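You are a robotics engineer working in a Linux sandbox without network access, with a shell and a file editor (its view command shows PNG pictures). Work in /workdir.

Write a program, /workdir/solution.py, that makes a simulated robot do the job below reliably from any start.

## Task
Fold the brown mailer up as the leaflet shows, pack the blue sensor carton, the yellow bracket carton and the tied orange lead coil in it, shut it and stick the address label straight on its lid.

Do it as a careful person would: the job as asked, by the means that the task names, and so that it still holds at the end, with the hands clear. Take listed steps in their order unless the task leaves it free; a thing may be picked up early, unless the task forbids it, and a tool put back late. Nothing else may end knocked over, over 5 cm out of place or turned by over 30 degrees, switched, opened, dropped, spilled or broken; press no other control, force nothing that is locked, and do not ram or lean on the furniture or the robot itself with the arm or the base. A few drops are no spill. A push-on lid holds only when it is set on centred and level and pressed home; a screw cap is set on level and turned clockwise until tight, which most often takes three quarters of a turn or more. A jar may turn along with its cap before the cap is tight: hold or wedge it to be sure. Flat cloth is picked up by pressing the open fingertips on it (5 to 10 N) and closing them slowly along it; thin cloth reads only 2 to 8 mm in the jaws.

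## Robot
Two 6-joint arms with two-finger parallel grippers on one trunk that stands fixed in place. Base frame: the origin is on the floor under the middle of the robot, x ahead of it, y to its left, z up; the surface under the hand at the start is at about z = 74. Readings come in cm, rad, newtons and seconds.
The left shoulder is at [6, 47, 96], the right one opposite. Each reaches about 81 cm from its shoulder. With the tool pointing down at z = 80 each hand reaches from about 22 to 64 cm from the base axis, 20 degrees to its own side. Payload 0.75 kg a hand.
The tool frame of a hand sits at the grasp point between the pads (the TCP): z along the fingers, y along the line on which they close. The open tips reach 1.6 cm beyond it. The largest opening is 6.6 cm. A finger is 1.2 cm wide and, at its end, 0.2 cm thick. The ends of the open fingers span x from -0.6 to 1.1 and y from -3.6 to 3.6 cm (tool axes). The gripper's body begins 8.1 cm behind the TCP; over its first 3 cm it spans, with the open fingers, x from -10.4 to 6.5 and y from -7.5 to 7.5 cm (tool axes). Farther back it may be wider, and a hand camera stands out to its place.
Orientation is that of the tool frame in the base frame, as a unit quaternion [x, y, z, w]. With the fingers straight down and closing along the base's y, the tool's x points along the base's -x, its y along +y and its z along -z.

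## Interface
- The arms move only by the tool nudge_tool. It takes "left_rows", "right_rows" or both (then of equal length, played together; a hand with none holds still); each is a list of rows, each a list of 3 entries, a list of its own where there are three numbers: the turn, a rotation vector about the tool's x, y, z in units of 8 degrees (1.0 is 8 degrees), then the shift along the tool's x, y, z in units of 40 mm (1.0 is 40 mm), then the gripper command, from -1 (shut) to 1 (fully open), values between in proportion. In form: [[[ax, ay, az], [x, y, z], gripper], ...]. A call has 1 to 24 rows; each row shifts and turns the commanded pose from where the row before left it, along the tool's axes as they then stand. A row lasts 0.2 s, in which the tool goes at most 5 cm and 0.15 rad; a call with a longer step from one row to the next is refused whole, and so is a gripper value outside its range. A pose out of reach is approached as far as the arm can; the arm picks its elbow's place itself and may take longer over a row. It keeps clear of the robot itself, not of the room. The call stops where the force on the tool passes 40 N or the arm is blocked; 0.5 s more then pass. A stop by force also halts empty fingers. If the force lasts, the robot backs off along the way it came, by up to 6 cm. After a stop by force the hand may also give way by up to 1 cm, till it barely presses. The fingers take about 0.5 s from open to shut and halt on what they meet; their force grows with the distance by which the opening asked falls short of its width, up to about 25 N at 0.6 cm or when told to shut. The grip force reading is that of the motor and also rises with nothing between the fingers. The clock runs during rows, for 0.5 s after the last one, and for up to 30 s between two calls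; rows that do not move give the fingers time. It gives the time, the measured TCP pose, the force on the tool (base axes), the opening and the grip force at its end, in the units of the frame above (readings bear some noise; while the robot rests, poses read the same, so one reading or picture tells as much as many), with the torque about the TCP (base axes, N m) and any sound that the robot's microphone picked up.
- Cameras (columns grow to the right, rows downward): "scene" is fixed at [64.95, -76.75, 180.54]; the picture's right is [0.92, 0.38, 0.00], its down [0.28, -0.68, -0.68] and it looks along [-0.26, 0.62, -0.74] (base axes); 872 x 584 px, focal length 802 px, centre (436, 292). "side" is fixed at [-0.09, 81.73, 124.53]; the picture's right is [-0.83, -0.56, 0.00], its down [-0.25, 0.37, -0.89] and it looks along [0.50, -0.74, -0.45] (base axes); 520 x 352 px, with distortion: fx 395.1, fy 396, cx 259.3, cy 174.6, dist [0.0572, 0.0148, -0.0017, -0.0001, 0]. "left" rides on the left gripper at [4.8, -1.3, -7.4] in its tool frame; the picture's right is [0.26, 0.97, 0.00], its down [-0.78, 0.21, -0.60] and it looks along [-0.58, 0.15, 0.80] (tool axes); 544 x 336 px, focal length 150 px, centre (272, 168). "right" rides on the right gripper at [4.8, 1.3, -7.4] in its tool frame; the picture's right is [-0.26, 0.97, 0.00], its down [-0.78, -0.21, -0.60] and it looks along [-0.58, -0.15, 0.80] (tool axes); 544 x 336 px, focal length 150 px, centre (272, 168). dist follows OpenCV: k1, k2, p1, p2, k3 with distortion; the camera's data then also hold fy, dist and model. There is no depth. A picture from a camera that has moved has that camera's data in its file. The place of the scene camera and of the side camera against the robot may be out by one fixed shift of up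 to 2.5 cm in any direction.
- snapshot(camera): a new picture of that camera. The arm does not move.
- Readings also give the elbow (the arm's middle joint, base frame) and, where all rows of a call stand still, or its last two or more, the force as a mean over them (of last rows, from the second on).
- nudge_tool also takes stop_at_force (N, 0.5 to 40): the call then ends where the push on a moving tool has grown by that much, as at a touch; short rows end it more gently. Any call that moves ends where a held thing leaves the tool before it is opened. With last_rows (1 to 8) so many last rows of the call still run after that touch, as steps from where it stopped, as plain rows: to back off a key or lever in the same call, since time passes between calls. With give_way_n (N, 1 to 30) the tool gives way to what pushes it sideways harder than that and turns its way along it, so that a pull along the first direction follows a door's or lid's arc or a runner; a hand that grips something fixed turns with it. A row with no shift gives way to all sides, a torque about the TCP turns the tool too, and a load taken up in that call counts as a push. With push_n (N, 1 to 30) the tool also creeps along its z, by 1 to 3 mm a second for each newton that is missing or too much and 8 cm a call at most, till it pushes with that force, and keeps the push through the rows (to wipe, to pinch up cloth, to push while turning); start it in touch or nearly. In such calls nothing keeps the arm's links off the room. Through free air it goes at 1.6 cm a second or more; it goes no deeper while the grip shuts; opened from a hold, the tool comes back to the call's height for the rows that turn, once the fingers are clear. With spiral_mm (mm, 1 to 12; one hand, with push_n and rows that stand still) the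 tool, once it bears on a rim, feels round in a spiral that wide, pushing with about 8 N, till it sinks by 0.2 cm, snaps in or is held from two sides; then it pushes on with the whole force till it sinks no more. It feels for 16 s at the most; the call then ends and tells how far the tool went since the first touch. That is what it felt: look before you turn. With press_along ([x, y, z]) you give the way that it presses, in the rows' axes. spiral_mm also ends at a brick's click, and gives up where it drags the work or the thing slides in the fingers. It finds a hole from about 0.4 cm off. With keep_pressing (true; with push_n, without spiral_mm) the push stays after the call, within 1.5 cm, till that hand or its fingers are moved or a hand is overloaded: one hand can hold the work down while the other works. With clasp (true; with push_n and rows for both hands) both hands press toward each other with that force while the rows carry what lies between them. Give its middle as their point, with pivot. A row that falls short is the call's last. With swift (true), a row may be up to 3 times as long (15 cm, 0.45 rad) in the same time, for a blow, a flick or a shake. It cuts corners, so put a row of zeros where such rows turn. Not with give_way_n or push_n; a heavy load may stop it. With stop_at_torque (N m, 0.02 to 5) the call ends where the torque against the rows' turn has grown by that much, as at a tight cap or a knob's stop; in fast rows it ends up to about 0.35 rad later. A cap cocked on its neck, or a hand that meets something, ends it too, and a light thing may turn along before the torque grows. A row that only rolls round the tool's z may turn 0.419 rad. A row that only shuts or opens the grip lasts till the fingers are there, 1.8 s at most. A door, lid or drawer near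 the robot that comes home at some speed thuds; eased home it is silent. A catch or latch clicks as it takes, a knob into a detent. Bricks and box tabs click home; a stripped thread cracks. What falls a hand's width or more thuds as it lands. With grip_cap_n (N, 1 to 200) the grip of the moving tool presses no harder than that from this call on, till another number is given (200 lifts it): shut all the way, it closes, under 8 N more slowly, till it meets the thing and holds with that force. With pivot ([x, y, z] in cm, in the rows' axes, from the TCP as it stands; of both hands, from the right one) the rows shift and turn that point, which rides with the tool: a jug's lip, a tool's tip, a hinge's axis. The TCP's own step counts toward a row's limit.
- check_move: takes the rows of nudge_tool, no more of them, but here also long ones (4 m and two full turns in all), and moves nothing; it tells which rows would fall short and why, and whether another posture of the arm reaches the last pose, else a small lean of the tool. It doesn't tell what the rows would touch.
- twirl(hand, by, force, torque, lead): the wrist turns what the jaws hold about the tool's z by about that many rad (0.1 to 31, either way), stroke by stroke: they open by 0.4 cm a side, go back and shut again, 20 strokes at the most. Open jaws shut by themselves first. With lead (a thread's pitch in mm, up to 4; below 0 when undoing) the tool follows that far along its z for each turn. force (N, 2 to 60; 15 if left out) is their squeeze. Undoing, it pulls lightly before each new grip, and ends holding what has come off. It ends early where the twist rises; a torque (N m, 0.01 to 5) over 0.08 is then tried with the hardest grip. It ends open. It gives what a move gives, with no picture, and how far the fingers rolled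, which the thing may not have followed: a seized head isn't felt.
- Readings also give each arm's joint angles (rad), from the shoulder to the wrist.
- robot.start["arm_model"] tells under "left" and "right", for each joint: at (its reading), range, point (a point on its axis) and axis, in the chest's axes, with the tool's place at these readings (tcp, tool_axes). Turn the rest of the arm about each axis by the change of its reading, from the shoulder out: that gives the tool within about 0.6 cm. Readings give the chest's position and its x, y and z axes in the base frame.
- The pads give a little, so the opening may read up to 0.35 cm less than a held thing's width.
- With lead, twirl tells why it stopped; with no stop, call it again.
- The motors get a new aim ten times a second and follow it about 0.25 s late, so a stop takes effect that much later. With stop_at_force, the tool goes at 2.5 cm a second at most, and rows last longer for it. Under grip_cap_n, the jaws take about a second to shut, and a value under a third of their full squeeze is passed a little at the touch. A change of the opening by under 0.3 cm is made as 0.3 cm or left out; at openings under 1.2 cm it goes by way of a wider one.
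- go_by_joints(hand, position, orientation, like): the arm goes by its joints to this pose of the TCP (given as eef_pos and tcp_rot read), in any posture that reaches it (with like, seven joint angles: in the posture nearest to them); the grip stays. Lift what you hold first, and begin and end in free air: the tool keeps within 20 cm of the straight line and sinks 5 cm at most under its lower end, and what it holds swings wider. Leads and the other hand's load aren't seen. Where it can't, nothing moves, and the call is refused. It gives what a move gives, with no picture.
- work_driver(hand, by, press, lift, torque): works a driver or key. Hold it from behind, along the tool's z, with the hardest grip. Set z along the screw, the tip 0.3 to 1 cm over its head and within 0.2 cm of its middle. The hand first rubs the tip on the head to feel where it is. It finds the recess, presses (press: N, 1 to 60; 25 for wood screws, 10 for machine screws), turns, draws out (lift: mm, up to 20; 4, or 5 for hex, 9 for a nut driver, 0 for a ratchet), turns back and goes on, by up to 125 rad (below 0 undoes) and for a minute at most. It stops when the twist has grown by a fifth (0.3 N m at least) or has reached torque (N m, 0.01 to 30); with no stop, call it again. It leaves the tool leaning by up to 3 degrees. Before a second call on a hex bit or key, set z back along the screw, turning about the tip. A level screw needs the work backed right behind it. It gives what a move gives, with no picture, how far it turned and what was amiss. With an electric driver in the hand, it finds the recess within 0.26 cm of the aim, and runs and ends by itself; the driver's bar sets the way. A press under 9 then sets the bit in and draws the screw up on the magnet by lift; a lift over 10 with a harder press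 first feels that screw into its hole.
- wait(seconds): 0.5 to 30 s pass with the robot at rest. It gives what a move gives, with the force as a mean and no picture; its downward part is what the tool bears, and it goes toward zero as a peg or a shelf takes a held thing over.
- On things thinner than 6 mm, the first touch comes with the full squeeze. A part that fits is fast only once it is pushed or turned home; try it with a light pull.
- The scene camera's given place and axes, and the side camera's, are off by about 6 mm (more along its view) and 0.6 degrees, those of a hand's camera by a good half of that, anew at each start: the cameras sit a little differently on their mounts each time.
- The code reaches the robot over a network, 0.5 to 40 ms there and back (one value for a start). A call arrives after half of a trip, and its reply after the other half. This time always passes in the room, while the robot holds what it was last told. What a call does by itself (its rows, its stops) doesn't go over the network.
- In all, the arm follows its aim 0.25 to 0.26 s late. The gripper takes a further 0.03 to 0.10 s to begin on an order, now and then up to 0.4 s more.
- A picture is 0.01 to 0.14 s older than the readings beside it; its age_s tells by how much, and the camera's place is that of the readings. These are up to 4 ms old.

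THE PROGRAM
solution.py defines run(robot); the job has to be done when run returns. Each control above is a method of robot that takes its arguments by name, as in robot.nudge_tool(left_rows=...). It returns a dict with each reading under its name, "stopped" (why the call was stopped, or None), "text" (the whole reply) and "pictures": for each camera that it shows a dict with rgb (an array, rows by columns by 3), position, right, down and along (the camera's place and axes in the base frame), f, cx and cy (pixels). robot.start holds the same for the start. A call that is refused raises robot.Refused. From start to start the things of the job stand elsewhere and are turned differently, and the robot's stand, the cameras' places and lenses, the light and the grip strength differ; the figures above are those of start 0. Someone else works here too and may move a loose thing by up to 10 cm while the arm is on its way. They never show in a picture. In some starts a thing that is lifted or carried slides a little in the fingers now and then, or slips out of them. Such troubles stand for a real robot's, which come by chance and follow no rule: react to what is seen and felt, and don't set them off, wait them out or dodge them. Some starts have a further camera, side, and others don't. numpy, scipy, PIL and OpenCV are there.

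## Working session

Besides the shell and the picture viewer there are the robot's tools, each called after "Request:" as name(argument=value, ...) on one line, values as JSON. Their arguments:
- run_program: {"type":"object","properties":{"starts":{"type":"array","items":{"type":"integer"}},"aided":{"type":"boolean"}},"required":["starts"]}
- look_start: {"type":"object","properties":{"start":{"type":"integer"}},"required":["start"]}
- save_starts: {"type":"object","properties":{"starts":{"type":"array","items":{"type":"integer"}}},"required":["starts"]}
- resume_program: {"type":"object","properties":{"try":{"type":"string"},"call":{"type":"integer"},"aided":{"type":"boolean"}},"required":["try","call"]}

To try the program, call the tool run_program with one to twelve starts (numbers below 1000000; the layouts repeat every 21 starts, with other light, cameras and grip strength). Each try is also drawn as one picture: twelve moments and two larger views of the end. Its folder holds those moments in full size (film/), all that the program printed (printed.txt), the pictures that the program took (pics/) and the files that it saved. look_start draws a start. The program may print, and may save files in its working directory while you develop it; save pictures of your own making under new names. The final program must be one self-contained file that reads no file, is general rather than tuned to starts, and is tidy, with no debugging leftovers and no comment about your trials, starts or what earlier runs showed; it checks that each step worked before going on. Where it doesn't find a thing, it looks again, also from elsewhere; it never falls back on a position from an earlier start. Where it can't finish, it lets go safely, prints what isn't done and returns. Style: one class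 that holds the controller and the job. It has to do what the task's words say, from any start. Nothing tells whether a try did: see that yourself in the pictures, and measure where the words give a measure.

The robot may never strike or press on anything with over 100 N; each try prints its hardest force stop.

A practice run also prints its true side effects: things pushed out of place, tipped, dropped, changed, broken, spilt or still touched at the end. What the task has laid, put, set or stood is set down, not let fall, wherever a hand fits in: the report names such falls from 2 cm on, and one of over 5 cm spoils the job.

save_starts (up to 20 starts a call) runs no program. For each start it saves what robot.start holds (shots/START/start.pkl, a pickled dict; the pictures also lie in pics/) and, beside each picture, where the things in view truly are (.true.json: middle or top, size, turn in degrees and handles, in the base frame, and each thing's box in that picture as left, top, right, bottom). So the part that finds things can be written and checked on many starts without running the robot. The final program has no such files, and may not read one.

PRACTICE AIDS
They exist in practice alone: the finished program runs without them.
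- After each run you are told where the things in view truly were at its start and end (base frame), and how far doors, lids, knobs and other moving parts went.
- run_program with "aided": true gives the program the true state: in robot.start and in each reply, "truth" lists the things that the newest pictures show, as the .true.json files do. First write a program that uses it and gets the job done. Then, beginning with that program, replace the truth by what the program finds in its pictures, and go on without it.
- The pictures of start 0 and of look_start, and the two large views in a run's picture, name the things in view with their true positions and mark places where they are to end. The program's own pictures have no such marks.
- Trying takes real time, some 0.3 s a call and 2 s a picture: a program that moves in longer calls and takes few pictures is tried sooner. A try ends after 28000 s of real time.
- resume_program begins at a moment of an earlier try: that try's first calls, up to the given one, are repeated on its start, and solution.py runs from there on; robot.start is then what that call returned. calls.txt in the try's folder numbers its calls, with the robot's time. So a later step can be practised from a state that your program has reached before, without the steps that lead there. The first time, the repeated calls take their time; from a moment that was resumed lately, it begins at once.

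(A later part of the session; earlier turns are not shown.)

```bash
cd /workdir/src; cat p0.py p1.py
```

```text
"""Fold a die-cut mailer, pack it, shut it and label it, with two arms and their hand cameras.

Lengths are in cm, forces in N, and angles in degrees unless they are joint readings or estimator
states. The job is written in the mailer's frame: origin under the middle of its floor, u to the
right, v toward the lid, z up. A hand, like a side of the mailer, is -1 (left) or +1 (right).
"""
import re

import cv2
import numpy as np
from scipy.ndimage import map_coordinates
from scipy.spatial.transform import Rotation

LEFT, RIGHT = -1, 1
NAME = {LEFT: 'left', RIGHT: 'right'}
WALL = {1: 'back', -1: 'front'}
U, V, UP = np.eye(3)
BENCH_Z = 74.0

# Arm: shoulders, links, joint ranges (rad) and joint stiffness (N m / rad).
SHOULDER = {LEFT: np.array([6., 47., 96.]), RIGHT: np.array([6., -47., 96.])}
UPPER_ARM, FOREARM, WRIST = np.array([5.955, 0., 30.]), 30., 19.97
JOINT_LOW = np.array([-3.0, -1.78, .07, -3.0, .15, -3.0])
JOINT_HIGH = np.array([3.0, 1.19, 3.07, 3.0, 2.16, 3.0])
STIFFNESS = np.array([43., 265., 227., 78., 37., 10.4])
OPEN, TIP = 6.6, 1.6

# The trunk's plate, and two points of the gripper (tool axes) with how far they must stay ahead of it.
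BASE_FRONT, BASE_TOP = 17.5, 83.
HAND_BULK = ((-9 * UP, 8.5), (-9 * U - 11.5 * UP, 2.5))

# An open fingertip's corner (tool axes); in the left camera, the two borders that leave it and their normals (px).
FINGER_CORNER = np.array([.85, 3.36, TIP])
FINGER_BORDERS = {-1: [[(-30, 3), (-.1, -1)], [(-.8, 13), (1, .06)]], 1: [[(27, 14), (.46, -.89)], [(-5, 11), (-.91, -.42)]]}

# Die-cut: for each panel its parent, a point on its crease, the crease's axis and its outline.
CARD = .3
PANELS = {
    'floor': (None, None, None, [(-9.32, -5.65), (9.32, -5.65), (9.32, 5.65), (-9.32, 5.65)]),
    'front': ('floor', (0, -5.65), -U, [(-9, -11.36), (-1, -11.36), (-.7, -10.65), (0, -10.35), (.7, -10.65),
                                        (1, -11.36), (9, -11.36), (9, -5.65), (-9, -5.65)]),
    'back': ('floor', (0, 5.65), U, [(-9, 5.65), (9, 5.65), (9, 11.45), (-9, 11.45)]),
    'lid': ('back', (0, 11.45), U, [(-8.2, 11.45), (8.2, 11.45), (8.2, 22.42), (-8.2, 22.42)]),
    'tuck': ('lid', (0, 22.42), U, [(-7.7, 22.42), (7.7, 22.42), (7.7, 26), (7.3, 27.1), (6.1, 27.7),
                                    (-6.1, 27.7), (-7.3, 27.1), (-7.7, 26)]),
}
SIDE_PANELS = {
    'front ear': ('front', 9, [(9, -11.2), (11.6, -11), (14, -9.6), (14, -6.3), (13.7, -5.9), (9, -5.9)]),
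    'back ear': ('back', 9, [(9, 5.9), (13.7, 5.9), (14, 6.3), (14, 9.6), (11.6, 11), (9, 11.2)]),
    'outer': ('floor', 9.32, [(9.32, -5.65), (15.13, -5.65), (15.13, 5.65), (9.32, 5.65)]),
    'ridge': ('outer', 15.13, [(15.13, -5.35), (15.81, -5.35), (15.81, 5.35), (15.13, 5.35)]),
    'inner': ('ridge', 15.81, [(15.81, -5.35), (21.25, -5.05), (21.25, -4), (21.65, -3.8), (21.65, -2.2),
                               (21.25, -2), (21.25, 2), (21.65, 2.2), (21.65, 3.8), (21.25, 4), (21.25, 5.05),
                               (15.81, 5.35)]),
    'wing': ('lid', 8.2, [(8.2, 11.5), (9.6, 12), (10.75, 13), (11.9, 14.5), (13, 16.3), (13, 19.9), (8.2, 21.8)]),
}
PANELS.update({(name, s): ((parent, s) if parent in SIDE_PANELS else parent, (s * crease, 0), -s * V,
                           [(s * u, v) for u, v in outline[::s]])
               for s in NAME for name, (parent, crease, outline) in SIDE_PANELS.items()})

# Spots by which the flat blank may be dragged, and the frame in which the mailer stands square to the robot.
DRAG_SPOTS = np.array([(s * u, v, 0.) for s in NAME for u, v in ((18.5, -2.5), (18.5, 2.5), (12, -3), (12, 3), (11.5, 8.3), (11.3, -8.3), (6, -8.7),
                                                                (10.7, 17), (5.5, 20), (5, 25), (5, 14), (2, -8))])
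SQUARE = np.array([[0., 1, 0], [-1, 0, 0], [0, 0, 1]])

# While a wall is cranked over by an ear: the wall's angles, and the ear's that keep the hand off the bench.
EAR_PATH = {1: ((0, 20, 60, 90, 120, 170), (78, 60, 25, -5, -45, -78)),
            -1: ((0, 20, 40, 70, 90, 150, 170), (88, 88, 75, 22, 2, -45, -47))}

# Rolling a side wall over: u and z of the inner fingertip, the tool's lean, its opening and its pitch.
ROLL_ENTRY = ((22, 8, 35, 0, 0), (23, 1.6, 40, 0, 0), (21.5, 1.6, 48, 0, 0), (19.8, 1.9, 52, 0, 0), (18.6, 2, 52, 0, 0))
ROLL_OVER = ((16.6, 4.7, 60, 0, 0), (14.4, 7.2, 60, 3, 0), (11.8, 8.3, 60, 5.4, 0), (9.5, 8.7, 60, 5.4, 0),
             (7.9, 8.5, 60, 5.4, 0), (6.6, 7.6, 55, 5.4, 3), (6.1, 6.2, 50, 5.4, 7), (6.1, 4.7, 35, 4.4, 13),
             (6.2, 3.6, 18, 3.8, 19), (6.3, 2.5, 6, 3.7, 24), (6.4, 1.2, 0, 3.7, 30))
ROLL_AGAIN = ((19, 11, 45, 5.4, 0), (17, 8.6, 60, 5.4, 0)) + ROLL_OVER[2:]
ROLL_SQUEEZE = ((7.2, 1.4, -4, 2.6, 30), (7.8, 1.6, -4, 1.9, 30), (8.3, 1.8, -4, 1.2, 30), (8.6, 1.9, -4, .2, 30))

LID_HINGE, LID_LENGTH, LID_TOP = np.array([0, 5.65, 5.95]), 10.97, 6.1

# The label: its size, its height on the feeder (base frame), and its middle on the lid.
LABEL_SIZE, LABEL_Z, LABEL_PLACE = (8., 6.), 81.5, np.array([2.3, .15, LID_TOP])

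# The goods, in the order of packing: their size; the point where the jaws take them, and the jaws' width before and
# after; their place in the mailer, how far they are slid left to it, and the tool's lean there.
GOODS = {'blue sensor carton': ((7.4, 3.6, 1.8), (np.zeros(3), OPEN, 4.4), (-5.1, .6, 1.2, -12)),
         'yellow bracket carton': ((5.6, 3.6, 1.8), (-V, OPEN, 4.3), (-.7, 1.6, 1.5, 0)),
         'orange lead coil': ((5.2, 5.2, 1.7), (-2 * U, 3.2, 2.7), (4.6, -1.3, 0, 0))}

# Where the left hand has room to turn, and where both hands reach all of the folded mailer (base frame).
FREE, HANDY = np.array([38., 42., BENCH_Z]), np.array([39.5, 2.5])

# The plan of the bench: the base-frame places of its cells.
CELL = .5
PLAN = np.dstack([*np.mgrid[8:86:CELL, -58:76:CELL], np.full((156, 268), BENCH_Z)])

# Estimator state: per hand 6 joint offsets, 3 of base shift and 6 of camera mount; then a twist of
# the camera that holds for one picture only, the mailer's x, y and yaw, and its crease angles.
HAND_STATE = {LEFT: np.arange(15), RIGHT: np.arange(15, 30)}
WOBBLE, PLACE = np.arange(30, 36), np.arange(36, 39)
CREASE = {name: 38 + i for i, name in enumerate(PANELS) if i}
HAND_SPREAD = [.035] * 6 + [.5] * 3 + [.3] * 3 + [.007] * 3
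WOBBLE_SPREAD = [.1] * 3 + [.005] * 3


def unit(v):
    return np.asarray(v, float) / np.linalg.norm(v)


def spin(axis, rad=1.):
    """The matrix of a turn by the rotation vector axis * rad."""
    return cv2.Rodrigues(np.asarray(axis, float) * rad)[0]


def turn(axis, degrees):
    return spin(axis, np.radians(degrees))


def wrap(rad):
    return (rad + np.pi) % (2 * np.pi) - np.pi


def bearing(v):
    return np.arctan2(v[1], v[0])


def tool(camera_side, lean=0., toward=0.):
    """Tool axes: fingers down with the camera at that bearing, then the tips leant toward a bearing."""
    return turn(turn(UP, toward) @ -V, lean) @ turn(UP, camera_side) @ np.diag([1., -1., -1.])


def inward(hand, lean, camera_side=-90., toward=180., pitch=0.):
    """Tool axes for a hand that leans in from its own side and pitches its tips toward the lid.

    The bearings are the right hand's, and are mirrored for the left.
    """
    return turn(turn(UP, 90 + hand * (toward - 90)) @ -V, lean) @ turn(U, pitch) @ tool(90 + hand * (camera_side - 90))


def forward(hand, q):
    """TCP, tool axes, and each joint's axis and a point on it."""
    point, frame, axes, points = SHOULDER[hand], np.eye(3), [], []
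    links = (0 * UP, UPPER_ARM, FOREARM * UP, 0 * UP, 0 * UP, WRIST * UP)
    for angle, axis, link in zip(q, (UP, V, V, UP, V, UP), links):
        axes.append(frame @ axis)
        points.append(point)
        frame = frame @ spin(axis, angle)
        point = point + frame @ link
    return point, frame, np.array(axes), np.array(points)


def inverse(hand, point, frame):
    """Joint angles for a TCP pose, elbow up; beyond reach, those of the stretched arm."""
    wrist = point - WRIST * frame[:, 2] - SHOULDER[hand]
    out, far, upper = np.hypot(*wrist[:2]), np.linalg.norm(wrist), np.linalg.norm(UPPER_ARM)
    waist = bearing(wrist)
    first = np.arctan2(out, wrist[2]) - np.arccos(min((upper ** 2 + far ** 2 - FOREARM ** 2) / (2 * upper * far), 1))
    second = np.arctan2(out - upper * np.sin(first), wrist[2] - upper * np.cos(first)) % (2 * np.pi)
    shoulder = first - np.arctan2(UPPER_ARM[0], UPPER_ARM[2])
    rest = (spin(UP, waist) @ spin(V, second)).T @ frame
    return np.array([waist, shoulder, second - shoulder, np.arctan2(rest[1, 2], rest[0, 2]),
                     np.arccos(np.clip(rest[2, 2], -1, 1)), np.arctan2(rest[2, 1], -rest[2, 0])])


class MailerJob:
    """The arms' controller, the estimator of the mailer's state, and the job itself."""

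    def __init__(self, robot):
        self.robot, self.last = robot, robot.start
        self.state = np.zeros(39 + len(CREASE))
        self.cover = np.diag(np.square(HAND_SPREAD * 2 + WOBBLE_SPREAD + [0.] * (3 + len(CREASE))) + 1e-6)
        self.command, self.aim, self.gap, self.force, self.heading, self.lag, self.mount = ({} for _ in range(7))
        for hand in NAME:
            point, frame = self.command[hand] = self.reading(hand)
            place, axes = self.stated_camera(self.last['pictures'][NAME[hand]])
            self.mount[hand] = frame.T @ (place - point), frame.T @ axes
            self.aim[hand], self.force[hand] = self.joints(hand), np.zeros(3)
            self.gap[hand] = min(self.opening(hand), OPEN)
            self.heading[hand], self.lag[hand] = np.zeros(6), np.zeros((2, 6))
        self.cast, self.clicks, self.packing = {}, 0, False
        self.tips = []  #D
        self.state[PLACE] = 35, 0, -np.pi / 2
        self.bench_edge, self.leaflet, self.goods, self.views = 33., 58., {}, []

    # ------------------------------------------------------------------ arms

    def reading(self, hand):
        return (np.array(self.last[NAME[hand] + '_eef_pos'], float),
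                Rotation.from_quat(self.last[NAME[hand] + '_tcp_rot']).as_matrix())

    def joints(self, hand):
        return inverse(hand, *self.reading(hand))

    def opening(self, hand):
        return self.last[NAME[hand] + '_finger_gap']

    def mailer_frame(self, state=None):
        x, y, yaw = (self.state if state is None else state)[PLACE]
        return np.array([x, y, BENCH_Z]), spin(UP, yaw)

    def local(self, point):
        origin, axes = self.mailer_frame()
        return (np.asarray(point, float) - origin) @ axes

    def world(self, point):
        origin, axes = self.mailer_frame()
        return origin + np.asarray(point, float) @ axes.T

    def pose(self, hand, q=None):
        """The calibrated TCP pose in the mailer's frame, as read or at the joint readings q."""
        error = self.state[HAND_STATE[hand]]
        point, frame = forward(hand, (self.joints(hand) if q is None else q) + error[:6])[:2]
        return self.local(point + error[6:9]), self.mailer_frame()[1].T @ frame

    def solve(self, hand, point, frame):
        """The joint readings for a TCP pose in the mailer's frame, or None where it is out of reach."""
        error = self.state[HAND_STATE[hand]]
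        q = inverse(hand, self.world(point) - error[6:9], self.mailer_frame()[1] @ frame)
        reached = q[2] > .25 and (q - error[:6] > JOINT_LOW).all() and (q - error[:6] < JOINT_HIGH).all()
        return q - error[:6] if reached else None

    def tip(self, hand, finger=0):
        """Where a fingertip (+1 or -1 along the tool's y, 0 between the two) is."""
        point, frame = self.pose(hand)
        return point + frame @ [0, finger * self.opening(hand) / 2, TIP]

    def felt(self, hand):
        return np.array(self.last[NAME[hand] + '_force']) @ self.mailer_frame()[1]

    def settle(self, hand):
        """Plan on from where the hand is, not from where it was sent."""
        self.aim[hand] = self.joints(hand)

    def swing_and_roll(self, hand, point, frame):
        """The tool's lean as a rotation vector, and its roll, unwrapped about the wrist's middle."""
        axis = np.cross(frame[:, 2], UP)
        swing = axis / (np.linalg.norm(axis) + 1e-9) * np.arccos(np.clip(-frame[2, 2], -1, 1))
        middle = bearing(self.world(point - WRIST * frame[:, 2]) - SHOULDER[hand]) + np.pi - self.state[PLACE[2]]
        return np.r_[swing, middle + wrap(bearing(spin(swing).T @ frame[:, 0]) - middle)]

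    def trace(self, hand, ways, step):
        """Cut way points into rows of (joint readings, opening, force).

        A way point may give: p, the place of a fingertip; finger, which one; R, the tool's axes; gap;
        F, the force to bear on the work; step, the longest step; rows, the least number of rows;
        sweep, to go straight in the joints' space instead of the room's, as is done where the straight way is barred.
        """
        rows = [(self.aim[hand], self.gap[hand], self.force[hand])]
        for way in ways:
            q, gap, force = rows[-1]
            point, frame = self.pose(hand, q)
            lever = np.array([0, way.get('finger', 0) / 2, 0])
            start = point + frame @ (lever * gap + TIP * UP)
            end, end_frame = np.array(way.get('p', start), float), way.get('R', frame)
            end_gap, end_force = way.get('gap', gap), np.array(way.get('F', force), float)
            attitude = self.swing_and_roll(hand, start, frame)
            change = self.swing_and_roll(hand, end, end_frame) - attitude
            if np.trace(frame.T @ end_frame) > 2.7:
                change[3] = wrap(change[3])
            count = int(np.ceil(max(way.get('rows', 1), np.linalg.norm(end - start) / way.get('step', step),
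                                    np.linalg.norm(change) / .125, abs(end_gap - gap) / 1.7)))
            path = []
            for t in np.arange(1, count + 1) / count:
                *swing, roll = attitude + t * change
                frame, width = spin(swing) @ tool(np.degrees(roll)), gap + t * (end_gap - gap)
                path.append(self.solve(hand, start + t * (end - start) - frame @ (lever * width + TIP * UP), frame))
            if path[-1] is None:
                self.log('unreachable', hand, way, t, rows[-1][0])  #D
                raise RuntimeError(f'the {NAME[hand]} hand cannot reach where it has to')
            if way.get('sweep') or any(p is None for p in path) or np.abs(np.diff([q] + path, axis=0)).max() > 1:
                if not way.get('sweep'): self.log('SWEPT', hand, way, q)  #D
                path = np.linspace(q, path[-1], 2 + int(np.abs((path[-1] - q) * [1.5, 1.5, 1.5, 1, 1, 1]).sum() / .18))[1:]
            rows += [(p, gap + t * (end_gap - gap), force + t * (end_force - force))
                     for p, t in zip(path, np.arange(1, len(path) + 1) / len(path))]
        return rows[1:]

    @staticmethod
    def friction(hand, q, torque):
        """How far (rad) each joint trails its command; it grows with the load on the joint."""
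        reach = forward(hand, q)[1][:2, 2] @ [np.cos(q[0]), np.sin(q[0])]
        elbow = 3.45 * np.sin(q[1] + q[2]) + .72 * reach
        shoulder = elbow + 5.7 * np.sin(q[1]) + 1.14 * np.cos(q[1])
        return np.array([5.5, .2 + 2 * abs(shoulder - torque[1]), 6 + .8 * abs(elbow - torque[2]), 2, 2.2, 5]) / 1000

    def compensate(self, hand, rows):
        """The poses to command so that the soft joints follow the rows and bear their forces."""
        mark, run, poses = self.joints(hand), np.zeros(6), []
        for q, gap, force in rows:
            moved = np.abs(q - mark) > .001
            heading = np.where(moved, np.sign(q - mark), self.heading[hand])
            run = run * (heading == self.heading[hand]) + np.abs(q - mark) * moved
            mark, self.heading[hand] = np.where(moved, q, mark), heading
            point, _, axes, points = forward(hand, q)
            torque = np.cross(axes, point - points) @ self.mailer_frame()[1] @ force / 100
            learnt = (self.lag[hand][0] * (1 + heading) + self.lag[hand][1] * (1 - heading)) / 2
            lead = learnt + heading * self.friction(hand, q, torque) + torque / STIFFNESS
            poses.append((*forward(hand, q + lead)[:2], gap))
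        return poses, run

    def play(self, poses, carrying=False):
        """Send hands through commanded poses, {hand: [(point, axes, opening)]}. True unless they were stopped.

        The robot also stops when card slips from between the fingers; unless a thing is carried, it is sent on.
        """
        count, done, slips = max(map(len, poses.values())), 0, 0
        while done < count:
            rows, at, marks = {NAME[hand] + '_rows': [] for hand in poses}, dict(self.command), []
            while done < count and len(marks) < 24:
                steps = {hand: (p[done][0] - at[hand][0], Rotation.from_matrix(at[hand][1].T @ p[done][1]).as_rotvec())
                         for hand, p in poses.items()}
                parts = 1 + int(max(max(np.linalg.norm(a) / 4.8, np.linalg.norm(b) / .145) for a, b in steps.values()))
                for hand, (shift, twist) in steps.items():
                    point, frame = at[hand]
                    rows[NAME[hand] + '_rows'].append([(np.degrees(twist) / 8 / parts).tolist(), (shift @ frame / 4 / parts).tolist(),
                                                       float(np.clip(2 * poses[hand][done][2] / OPEN - 1, -1, 1))])
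                    at[hand] = point + shift / parts, frame @ spin(twist / parts)
                marks.append(done)
                done += parts == 1
            self.last = self.robot.nudge_tool(**rows)
            self.clicks += self.last.get('heard', '').count('click')
            self.heard()  #D
            stop = self.last['stopped']
            short = [hand for hand in poses if any(key.startswith(NAME[hand] + ' hand out of reach') for key in self.last)]
            if stop or short: self.log('!!!', stop, [(k, v) for k, v in self.last.items() if 'reach' in k])  #D
            if not stop:
                self.command = at
                for hand in short:
                    self.command[hand] = self.compensate(hand, [(self.joints(hand), 0, self.force[hand])])[0][0][:2]
                continue
            idle = {hand: (*at[hand], self.gap[hand]) for hand in NAME if hand not in poses}
            self.command, row = {hand: self.reading(hand) for hand in NAME}, re.search(r'row (\d+)', stop)
            if 'left the tool' in stop and row and not carrying and slips < 5:
                poses, done = {**poses, **{hand: [pose] * count for hand, pose in idle.items()}}, marks[int(row[1]) - 1]
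                slips += 1
                continue
            for hand in poses:
                self.force[hand] = np.zeros(3)
                self.settle(hand)
            if any(self.force[hand].any() for hand in idle):
                self.play({hand: [pose] for hand, pose in idle.items()})
            return False
        return True

    def move(self, ways, step=3., free=True, carrying=False):
        """Move one hand or both, {hand: way points}; in free air the joints' lag is learnt. True if not stopped."""
        traces = {hand: self.trace(hand, way if isinstance(way, list) else [way], step) for hand, way in ways.items()}
        count = max(map(len, traces.values()))
        poses, runs, before = {}, {}, dict(self.command)
        for hand, trace in traces.items():
            poses[hand], runs[hand] = self.compensate(hand, [trace[((i + 1) * len(trace) - 1) // count] for i in range(count)])
            self.aim[hand], self.gap[hand], self.force[hand] = trace[-1]
        if not self.play(poses, carrying):
            return False
        for hand in ways:
            gentle = np.linalg.norm(poses[hand][-1][0] - ([before[hand]] + poses[hand])[-2][0]) < 1.4
            if free and gentle and not self.force[hand].any():
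                miss = np.clip(self.aim[hand] - self.joints(hand), -.01, .01) * (runs[hand] > .01)
                self.lag[hand] += miss * (.45 + .15 * np.outer([1, -1], self.heading[hand]))
        return True

    def go(self, hand, p=None, R=None, free=True, **way):
        """Move one hand to one way point."""
        way.update({key: value for key, value in (('p', p), ('R', R)) if value is not None})
        return self.move({hand: way}, free=free)
```

View /workdir/runs/083_start46/fit/064.jpg

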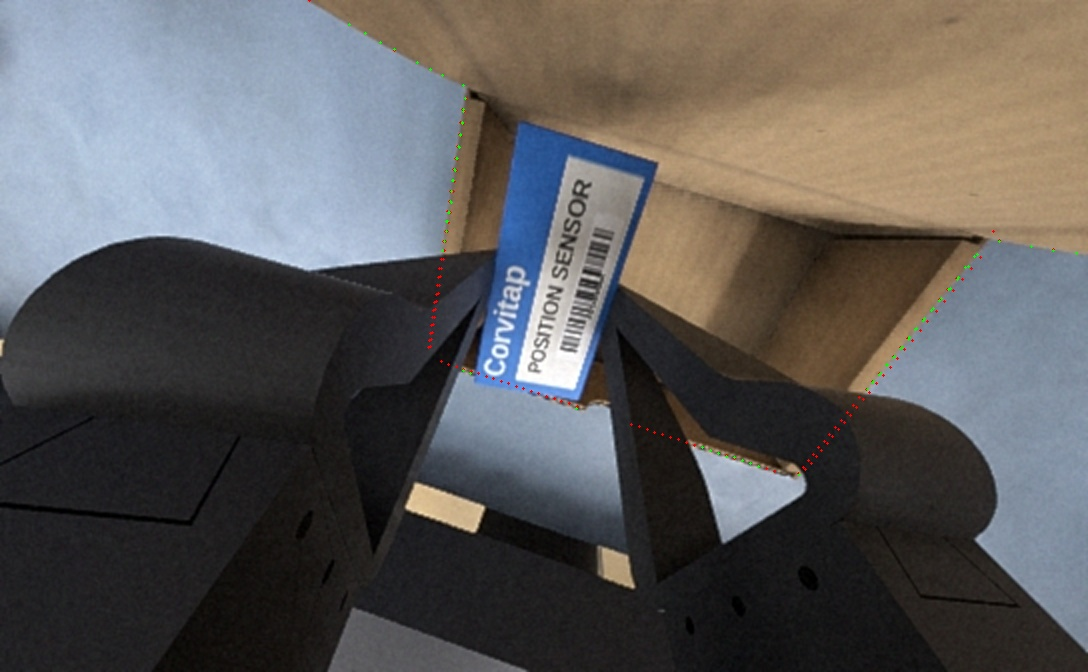

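View /workdir/runs/083_start50/fit/073.jpg

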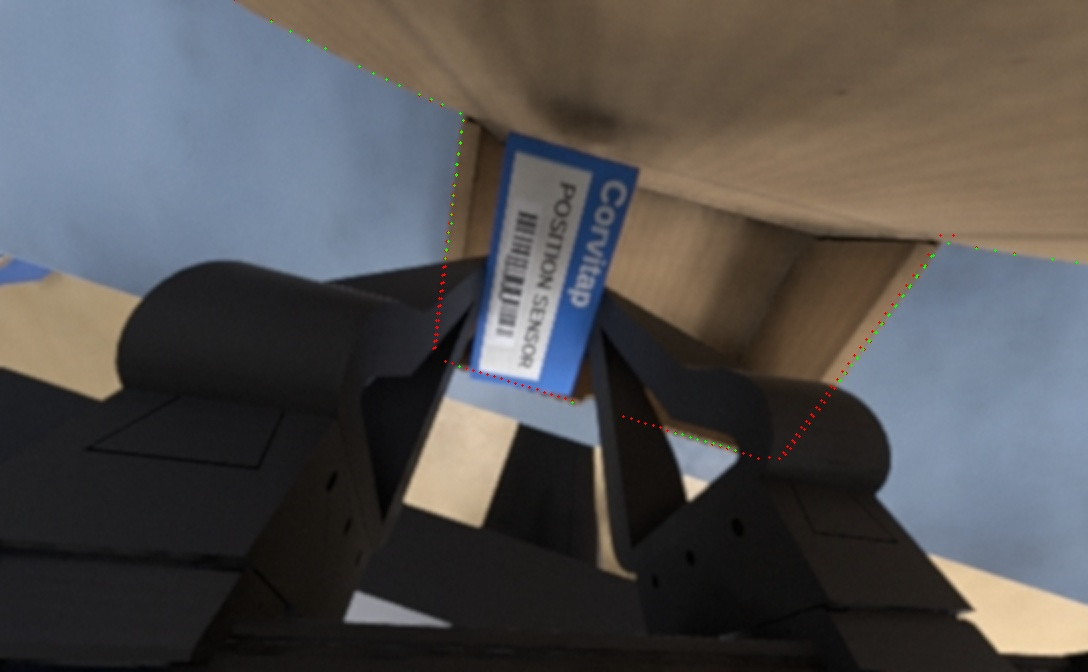

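```bash
cd /workdir/src; cat off.py; cat ed.py; cat dev.py | head -150
```

```text
import os,json,glob
os.chdir('/tmp');exec(open('/workdir/solution.py').read())
class Fake:
    def __init__(s,start): s.start=start;s.truth=[];s.n=0;s.pics=0
    def wait(s,**k): return s.start
    def snapshot(s,**k): return s.start
def job(s): return MailerJob(Fake(pickle.load(open(f'/workdir/shots/{s}/start.pkl','rb'))))
def pic(run,n):
    f=[x for x in sorted(glob.glob(f'/workdir/runs/{run}*/pics/*.png')) if '/000_' not in x][n-1];j=json.load(open(f[:-4]+'.json'));j['rgb']=cv2.imread(f)[...,::-1];return (-1 if 'left' in f else 1),j
def load(run,name,start):
    b=job(start);b.__dict__.update(pickle.load(open(glob.glob(f'/workdir/runs/{run}*/ck_{name}.pkl')[0],'rb'))[2]);return b
import re
def sub(f,a,b,n=1):
    s=open(f).read();assert s.count(a)>=1,(f,a);open(f,'w').write(s.replace(a,b) if n==0 else s.replace(a,b,n))
def fn(f,name,new):
    s=open(f).read();m=re.search(r'    (@staticmethod\n    )?def '+name+r'\(.*?(?=\n    def |\n    @static|\n    # ---|\Z)',s,re.S);assert m,name
    open(f,'w').write(s[:m.start()]+new.strip('\n')+'\n'*bool(new.strip())+s[m.end()+(not new.strip()):])

    # dev harness
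    def log(self,*a):
        with open('log.txt','a') as f: f.write(' '.join(str(x) for x in a)+'\n')
    def heard(self):
        s=[v for k,v in self.last.items() if 'sound' in k or 'hear' in k]
        if s: self.log('   SOUND',self.robot.n,s)
    def short(self,n): return n if isinstance(n,str) else n[0].replace('front ','f').replace('back ','b')+'LR'[n[1]>0]
    def true_state(self):
        th={t['name']:t for t in self.robot.truth};m=th.get('brown mailer');ang={}
        for n in CREASE:
            k=n if isinstance(n,str) else NAME[n[1]]+' '+n[0]
            k=k.replace('outer','outer wall').replace('inner','inner wall').replace('ridge','wall top').replace('wing','lid wing').replace('tuck','tuck flap')
            if k in('front','back'):k+=' wall'
            if 'brown mailer '+k in th: ang[n]=th['brown mailer '+k]['now']
        return m,ang
    def tell(self,tag=''):
        m,ang=self.true_state()
        if m: self.log(f' #{self.robot.n} pic{self.robot.pics} {tag} TRUE',m['centre'][:2],m['yaw'],'tilt %s'%m['tilt'] if m['tilt'] else '',' '.join(f'{self.short(n)}={a:.0f}' for n,a in ang.items() if abs(a)>1.5 and not(getattr(self,"quiet",0) and n not in("lid","tuck") and n[0]!="wing")))
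    def peek(self,tag='',cam='scene'):
        self.robot.snapshot(camera=cam)
        if getattr(self,'quiet',0):
            T={t['name']:t for t in self.robot.truth}
            for c in('left','right'):
                if not all('brown mailer '+k in T for k in('lid','tuck flap','left lid wing','right lid wing')):
                    self.robot.snapshot(camera=c);T.update({t['name']:t for t in self.robot.truth})
            self.robot.truth=list(T.values())
        self.tell(tag)
    def seen(self,view,state,miss,fits):
        m,ang=self.true_state();im=cv2.resize(np.ascontiguousarray(view['rgb'][...,::-1]),None,fx=2,fy=2,interpolation=cv2.INTER_CUBIC)
        for P,c in zip(self.dbg,((0,0,255),(0,255,0))):
            for p in P: cv2.circle(im,tuple(int(x) for x in np.clip(p*2+1,-99,2000)),1,c,-1)
        os.makedirs('fit',exist_ok=True);cv2.imwrite('fit/%03d.jpg'%self.robot.pics,im)
        e=state[PLACE]*[1,1,180/np.pi]
        self.log(f' look pic{self.robot.pics} {NAME[view["hand"]][0]}','ok' if fits else 'BAD',len(miss),'%.2f'%(np.median(np.abs(miss)) if len(miss) else 9),e.round(1),('err %s'%(e-[*m['centre'][:2],m['yaw']]).round(1)) if m else '',
            ' '.join(f'{self.short(n)}={np.degrees(state[i]):.0f}'+(f'({ang[n]:.0f})' if n in ang else '') for n,i in CREASE.items() if abs(state[i])>.06 or abs(ang.get(n,0))>3))
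    def rep(self,tag,*hands,finger=0):
        for h in hands:
            self.log(f'  {self.robot.n} t={self.last["time"]:.0f} {tag} {NAME[h][0]} tip',self.tip(h,finger).round(1),'err',(self.pose(h)[0]-self.pose(h,self.aim[h])[0]).round(1),'F',self.felt(h).round(0),'gap',self.opening(h),self.last[NAME[h]+'_finger_force'])
    def cheat(self):
        m,ang=self.true_state();self.state[PLACE]=[*m['centre'][:2],np.radians(m['yaw'])]
    def ck(self,name):
        d={k:v for k,v in self.__dict__.items() if k not in('robot','last','dbg','views','tips')};d['views']=[];d['tips']=[]
        pickle.dump((self.robot.n,self.robot.pics,d),open(f'ck_{name}.pkl','wb'));self.log('== ck',name,self.robot.n,'t=%.0f'%self.last['time'])

import os,pickle,base64,zlib,traceback
np.set_printoptions(precision=2,suppress=True,linewidth=200)
class Rec:
    def __init__(s,r):
        s._r=r;s.start=r.start;s.Refused=r.Refused;s._f=open('rec.pkl','wb');s.n=0;s.pics=0;s.truth=r.start.get('truth',[])
    def __getattr__(s,n):
        def f(**kw):
            out=getattr(s._r,n)(**kw);s.n+=1
            if out.get('pictures'): s.pics+=1;s.truth=out.get('truth',[])
            pickle.dump((s.n,n,kw,{k:v for k,v in out.items() if k!='pictures'}),s._f);s._f.flush();return out
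        return f
def run(robot):
    r=Rec(robot)
    if RESUME:
        b=MailerJob.__new__(MailerJob);r.n,r.pics,d=pickle.loads(zlib.decompress(base64.b64decode(RESUME)));b.clicks=0;b.packing=False;b.slack={};b.__dict__.update(d);b.robot=r
        b.last=robot.start if 'left_eef_pos' in robot.start else r.wait(seconds=.5)
    else: b=MailerJob(r)
    try: experiment(b)
    except Exception: b.log('EXC',*[l.strip() for l in traceback.format_exc().split('\n') if 'File' in l or 'Error' in l or 'Refused' in l][1:])
    b.log('end t=%.0f calls %d'%(b.last['time'],r.n))
def told(b,*names):
    for n in names:
        t=[t for t in b.robot.truth if n in t['name']]
        if n in b.goods:
            m,a=b.goods[n];b.log('  goods',b.robot.n,'pic',b.robot.pics,n[:6],m[:2].round(1),getattr(b,'fits',''),*(('err',(m-t[0]['centre'])[:2].round(1),round((np.degrees(np.arctan2(a[1,0],a[0,0]))-t[0]['yaw'])%180-90),'z',t[0]['centre'][2],'tilt',t[0]['tilt'],'loc',b.local(t[0]['centre'])[:2].round(1)) if t else ()))
def lab(b,tag='',cams=()):
    for c in cams: b.robot.snapshot(camera=c)
    t=[t for t in b.robot.truth if t['name']=='address label']
    b.log(' ',b.robot.n,'label',tag,[[v for k,v in x.items() if k not in('name','box','size')] for x in t],'F',b.felt(RIGHT).round(),'gap',b.opening(RIGHT),'err',(b.pose(RIGHT)[0]-b.pose(RIGHT,b.aim[RIGHT])[0]).round(1))
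MailerJob.told=told;MailerJob.lab=lab
```

```bash
cd /workdir; ./L 200 083_start52 '## 12' | head -60; ./S 083 | head -40
```

```text
/workdir/runs/083_start52
## 12 stick the label on
 label [ 49.72 -38.27 81.91] 21.3 0.03
 485 label found [[[50.1, -38.3, 81.5], -68.0, 0, [81.5, 81.6]]] F [-3. 3. 1.] gap 6.6 err [0.1 0.1 0.5]
 label [ 49.92 -38.46 81.64] 21.6 0.02
 490 label pinched [[[50.1, -38.3, 81.5], -68.0, 0, [81.5, 81.6]]] F [-1. 6. 0.] gap 0.02 err [-0.3 0.3 0.4]
 look pic101 l ok 353 0.50 [ 40.6 3.7 -89.2] err [ 0.1 -0. -0.2] front=89 back=90(91) lid=93(91) tuck=89(88) fearL=89(90) bearL=89(90) outerL=90(90) ridgeL=80(81) innerL=99(98) wingL=90(89) fearR=90 b
== ck label 493 t=819
 look pic102 l BAD 235 0.25 [ 40.6 3.6 -89.2] err [ 0.1 -0.1 -0.2] front=89(89) back=90(91) lid=91(91) tuck=89(88) fearL=89 bearL=89 outerL=90 ridgeL=80(81) innerL=99 wingL=90 fearR=90(90) bearR=90 ou
 label [41.2 1. 83.83] 1.6 0.05
 497 label hover [[[41.1, 1.5, 83.9], -89.0, 31, [82.0, 85.9]]] F [-1. 0. 1.] gap 0.02 err [-0.2 -0.1 -0.2]
arm [-0.59 -6.1 2.98] 6.78696600188321 [-0. -0.36 -0.76]
 498 label touch [[[41.1, 1.5, 83.9], -89.0, 31, [82.0, 85.9]]] F [ 5. -1. 2.] gap 0.02 err [ 0.1 -0. -0.3]
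 499 label laid [[[41.1, 1.5, 83.9], -89.0, 31, [82.0, 85.9]]] F [ 3. -2. 3.] gap 0.02 err [ 0.2 0.2 -0.1]
 503 label pressed [[[41.1, 1.5, 83.9], -89.0, 31, [82.0, 85.9]]] F [ 2. -0. 1.] gap 0.02 err [ 0.1 0.2 -0.1]
== ck pressed 503 t=842
 504 label opened [[[41.1, 1.5, 83.9], -89.0, 31, [82.0, 85.9]]] F [-0. -1. -3.] gap 2.51 err [-0.1 -0. -0.2]
 look pic103 l ok 209 0.25 [ 40.6 3.6 -89.3] err [ 0. -0.1 -0.3] front=89 back=90(91) lid=94(91) tuck=89 fearL=89 bearL=89(90) outerL=90(90) ridgeL=80(81) innerL=99(98) wingL=90(89) fearR=90(90) bearR
 label [41.01 1.5 79.75] -1.3 0.02
 521 label end [[[40.9, 1.7, 79.9], -91.0, 2, [79.7, 80.1]]] F [-1. 0. 0.] gap 6.6 err [ 0. -0. 0.6]
== ck s13 521 t=889
DONE
end t=898 calls 527
== 083_start42 ## 12 stick the label on | DONE end t=841 calls 472  BAD=1 stops=0
== 083_start43 ## 12 stick the label on | DONE end t=838 calls 454  BAD=2 stops=0
== 083_start44 ## 12 stick the label on | DONE end t=842 calls 466  BAD=0 stops=0
== 083_start45 ## 12 stick the label on | DONE end t=957 calls 555  BAD=2 stops=2
== 083_start46 ## 9 pack the goods | end t=588 calls 324  BAD=3 stops=0
EXC 1765:experiment 1582:pack_goods 1412:pack 1394:stow raise RuntimeError(f'the {name} could not be lowered into the mailer') RuntimeError: the blue sensor carton could not be lowered into the mailer
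== 083_start47 ## 12 stick the label on | DONE end t=848 calls 468  BAD=1 stops=0
== 083_start48 ## 12 stick the label on | DONE end t=873 calls 474  BAD=1 stops=0
== 083_start49 ## 12 stick the label on | DONE end t=845 calls 465  BAD=1 stops=0
== 083_start50 ## 9 pack the goods | end t=654 calls 378  BAD=3 stops=1
EXC 1765:experiment 1582:pack_goods 1412:pack 1394:stow raise RuntimeError(f'the {name} could not be lowered into the mailer') RuntimeError: the blue sensor carton could not be lowered into the mailer
== 083_start52 ## 12 stick the label on | DONE end t=898 calls 527  BAD=3 stops=3
```

```bash
cd /workdir; grep -n -B6 -A4 '!!!' runs/083_start52/log.txt | cut -c1-260; echo ------; grep -n -B6 -A4 '!!!' runs/083_start45/log.txt | cut -c1-260; echo -----;  grep -n -B4 -A3 '!!!' runs/083_start50/log.txt | cut -c1-260
```

```text
50-  76 t=105 dragged l tip [12.9 -3.9  0. ] err [ 0.5 -0.2  0. ] F [ 5.  6. 11.] gap 0.0 15.4
51-  76 t=105 dragged r tip [-8.2 12.5 -0.1] err [ 0.2  0.4 -0. ] F [ 1. -2.  2.] gap 0.0 16.9
52- look pic23 l ok 184 0.25 [37.9  5.2 32.1] err [-0.  -0.2  0.1] 
53- look pic23 r ok 193 0.25 [37.7  5.3 31.8] err [-0.2 -0.1 -0.2] 
54-  84 t=114 land l tip [ 5.1 25.  -0. ] err [ 0.1 -0.   0.5] F [ 1.  5. 22.] gap 0.0 16.1
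55-  88 t=118 land r tip [-2.  -8.2 -0.1] err [ 0.  -0.2  0.4] F [-6. -3. 11.] gap 0.0 16.2
56:!!! stopped in row 5 (left hand): the force on the tool passed its limit at 40 N (the readings are from after the stop); the commanded pose is now the measured one []
57-  94 t=126 dragged l tip [18.1 16.3 -0.3] err [0. 0. 0.] F [ 2. -3.  1.] gap 0.0 0.1
58-  94 t=126 dragged r tip [-9.7 -2.8 -0.1] err [0. 0. 0.] F [-3. -2.  3.] gap 0.0 16.0
59- look pic25 l ok 163 0.25 [30.5  6.1 23.3] err [ 0.  -0.1  0.3] 
60- look pic25 r ok 163 0.25 [30.5  6.2 23.1] err [-0.   0.   0.1] 
61-  101 t=134 land l tip [ 5.  25.   0.1] err [-0.  -0.   0.2] F [-1.  1.  1.] gap 0.0 16.4
62-  105 t=138 land r tip [-1.7 -8.2 -0.1] err [ 0.3 -0.1  0.4] F [-3. -3. 10.] gap 0.0 14.6
63:!!! stopped in row 5 (left hand): the force on the tool passed its limit at 48 N (the readings are from after the stop); the commanded pose is now the measured one []
64-  110 t=145 dragged l tip [18.3 18.7 -0.3] err [0. 0. 0.] F [ 1. -2.  5.] gap 0.0 0.1
65-  110 t=145 dragged r tip [ -0.4 -10.2   0.1] err [0. 0. 0.] F [-4. -2.  1.] gap 0.0 14.7
66- look pic27 l BAD 70 1.50 [ 22.8   3.6 -15.9] err [ -8.2  -2.2 -38.9] 
67- look pic27 r BAD 56 1.50 [ 23.    5.9 -16.4] err [ -8.    0.1 -39.4] 
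--
244-== ck lowered 454 t=749
245-  456 t=753 land r tip [7.5 1.5 6.1] err [0.1 0.5 0.2] F [ 4. -2.  3.] gap 6.58 0.1
246-  457 t=755 pinned r tip [7.4 1.6 5.8] err [-0.3  0.1 -0.2] F [ 3. -3. 16.] gap 5.36 0.1
247- #460 pic89  TRUE [40.7, 3.5] -88.0  wingL=95 wingR=92
248- look pic90 l ok 311 0.50 [ 40.7   3.3 -88.1] err [-0.  -0.2 -0.1] front=89(90) back=89(91) lid=52(50) tuck=33(35) fearL=90 bearL=89 outerL=90 ridgeL=80 innerL=99 wingL=90 fearR=90(90) bearR=90(90) outerR=90(90) ridgeR=80(93) innerR=99(87) wingR=90(92)
249-== ck wings 463 t=761
250:!!! stopped in row 1 (left hand): the held thing left the tool; the commanded pose is now the measured one []
251-  467 t=774 wedge l tip [-0.2 -4.2  6.3] err [ 0.7 -0.2  0.5] F [-1. -2.  5.] gap 3.93 1.1
252- #468 pic91  TRUE [41.0, 3.5] -89.0  lid=66 tuck=112 wingL=88 wingR=90
253-== ck entered 468 t=774
254-  470 t=778 down l tip [ 0.  -1.9  6.5] err [ 0.3 -0.  -0. ] F [1. 2. 4.] gap 6.12 0.5
------
57-== ck s2 84 t=129
58-## 2 lay the blank square
59- look pic26 l ok 186 0.25 [41.4 -1.4 35.7] err [ 0.2 -0.3 -1.3] 
60- look pic26 r ok 196 0.25 [41.3 -1.5 35.6] err [ 0.1 -0.4 -1.4] 
61-  90 t=138 land l tip [ 5.3 25.3  0.2] err [0.3 0.2 0.3] F [-1.  6. 16.] gap 0.0 26.1
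62-  94 t=142 land r tip [-5.9 -8.8  0. ] err [ 0.1 -0.1  0.5] F [-3. -1. 13.] gap 0.0 25.8
63:!!! stopped in row 5 (left hand): the force on the tool passed its limit at 40 N (the readings are from after the stop); the commanded pose is now the measured one [('right hand out of reach, approached as far as the arm can', "row 5 (row 5: the arm would m
64-  101 t=152 dragged l tip [21.4 20.6 -0.1] err [0. 0. 0.] F [ 2. -5.  1.] gap 0.98 0.1
65-  101 t=152 dragged r tip [-12.6  10.1  -0.1] err [0. 0. 0.] F [3. 4. 2.] gap 0.0 25.5
66- look pic28 l BAD 54 1.75 [ 24.8   6.6 -15.4] err [ -5.4  -1.3 -34.4] 
67- look pic28 r BAD 64 1.75 [ 22.8   8.9 -20.5] err [ -7.4   1.  -39.5] 
--
73-  122 t=175 dragged l tip [17.7  0.9  0.2] err [0.9 1.3 0. ] F [-2.  9. 15.] gap 0.0 22.9
74-  122 t=175 dragged r tip [-5.7 -4.8 -0.2] err [ 0.3 -0.6 -0. ] F [-3. -6.  8.] gap 0.0 25.7
75- look pic32 l ok 200 0.25 [ 34.8   4.  -25.2] err [-0.3 -0.2 -1.2] 
76- look pic32 r ok 208 0.25 [ 35.2   4.  -24.7] err [ 0.1 -0.2 -0.7] 
77-  129 t=184 land l tip [-11.7   8.6   0.3] err [-0.2  0.3  0.4] F [-7.  4. 16.] gap 0.0 24.1
78-  133 t=188 land r tip [11.6 -8.3 -0. ] err [0.3 0.  0.5] F [ 1. -3. 11.] gap 0.0 25.3
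79:!!! None [('right hand out of reach, approached as far as the arm can', "row 5 (row 5: the arm would meet the robot's body; short by 0.6 cm and 0.0 rad)")]
80-  140 t=197 dragged l tip [-2.7 17.6  0.2] err [ 0.   0.5 -0. ] F [-8. -1. 12.] gap 0.0 24.8
81-  140 t=197 dragged r tip [ -6.6 -11.1  -0.2] err [ 0.5 -0.3 -0. ] F [ 2. -4.  4.] gap 0.0 26.0
82- look pic34 l ok 221 0.25 [ 32.6   8.1 -78.8] err [ 0.2 -0.  -0.8] 
83- look pic34 r ok 211 0.25 [ 32.8   8.  -78.4] err [ 0.4 -0.1 -0.4] 
-----
35-  goods 46 pic 18 yellow [38.1 27.4] [0.08] err [ 0.4 -0.1] -2 z 74.9 tilt 0 loc [ 21.7 -10.7]
36-  48 t=62 lower l tip [ 21.2 -11.9   1. ] err [-0.1  0.  -0. ] F [-1. -1.  2.] gap 6.59 0.1
37-  49 t=63 lower l tip [ 21.2 -11.9   0.5] err [-0. -0.  0.] F [-0.  0.  2.] gap 6.59 0.1
38-  50 t=65 gripped l tip [ 21.3 -11.9   0.4] err [ 0.1 -0.  -0.1] F [-2. -1.  5.] gap 3.49 27.4
39:!!! stopped in row 20 (left hand): the held thing left the tool; the commanded pose is now the measured one []
40- #52 pic19  TRUE [43.7, 4.2] 131.0  
41-  goods 52 pic 19 yellow [38.1 27.4] [0.08] err [ -3.3 -13.2] 82 z 74.9 tilt 0 loc [ 29.2 -22. ]
42-  goods 55 pic 20 yellow [42.  40.1] [0.11] err [ 0.6 -0.5] 0 z 74.9 tilt 0 loc [ 29.2 -22. ]
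```

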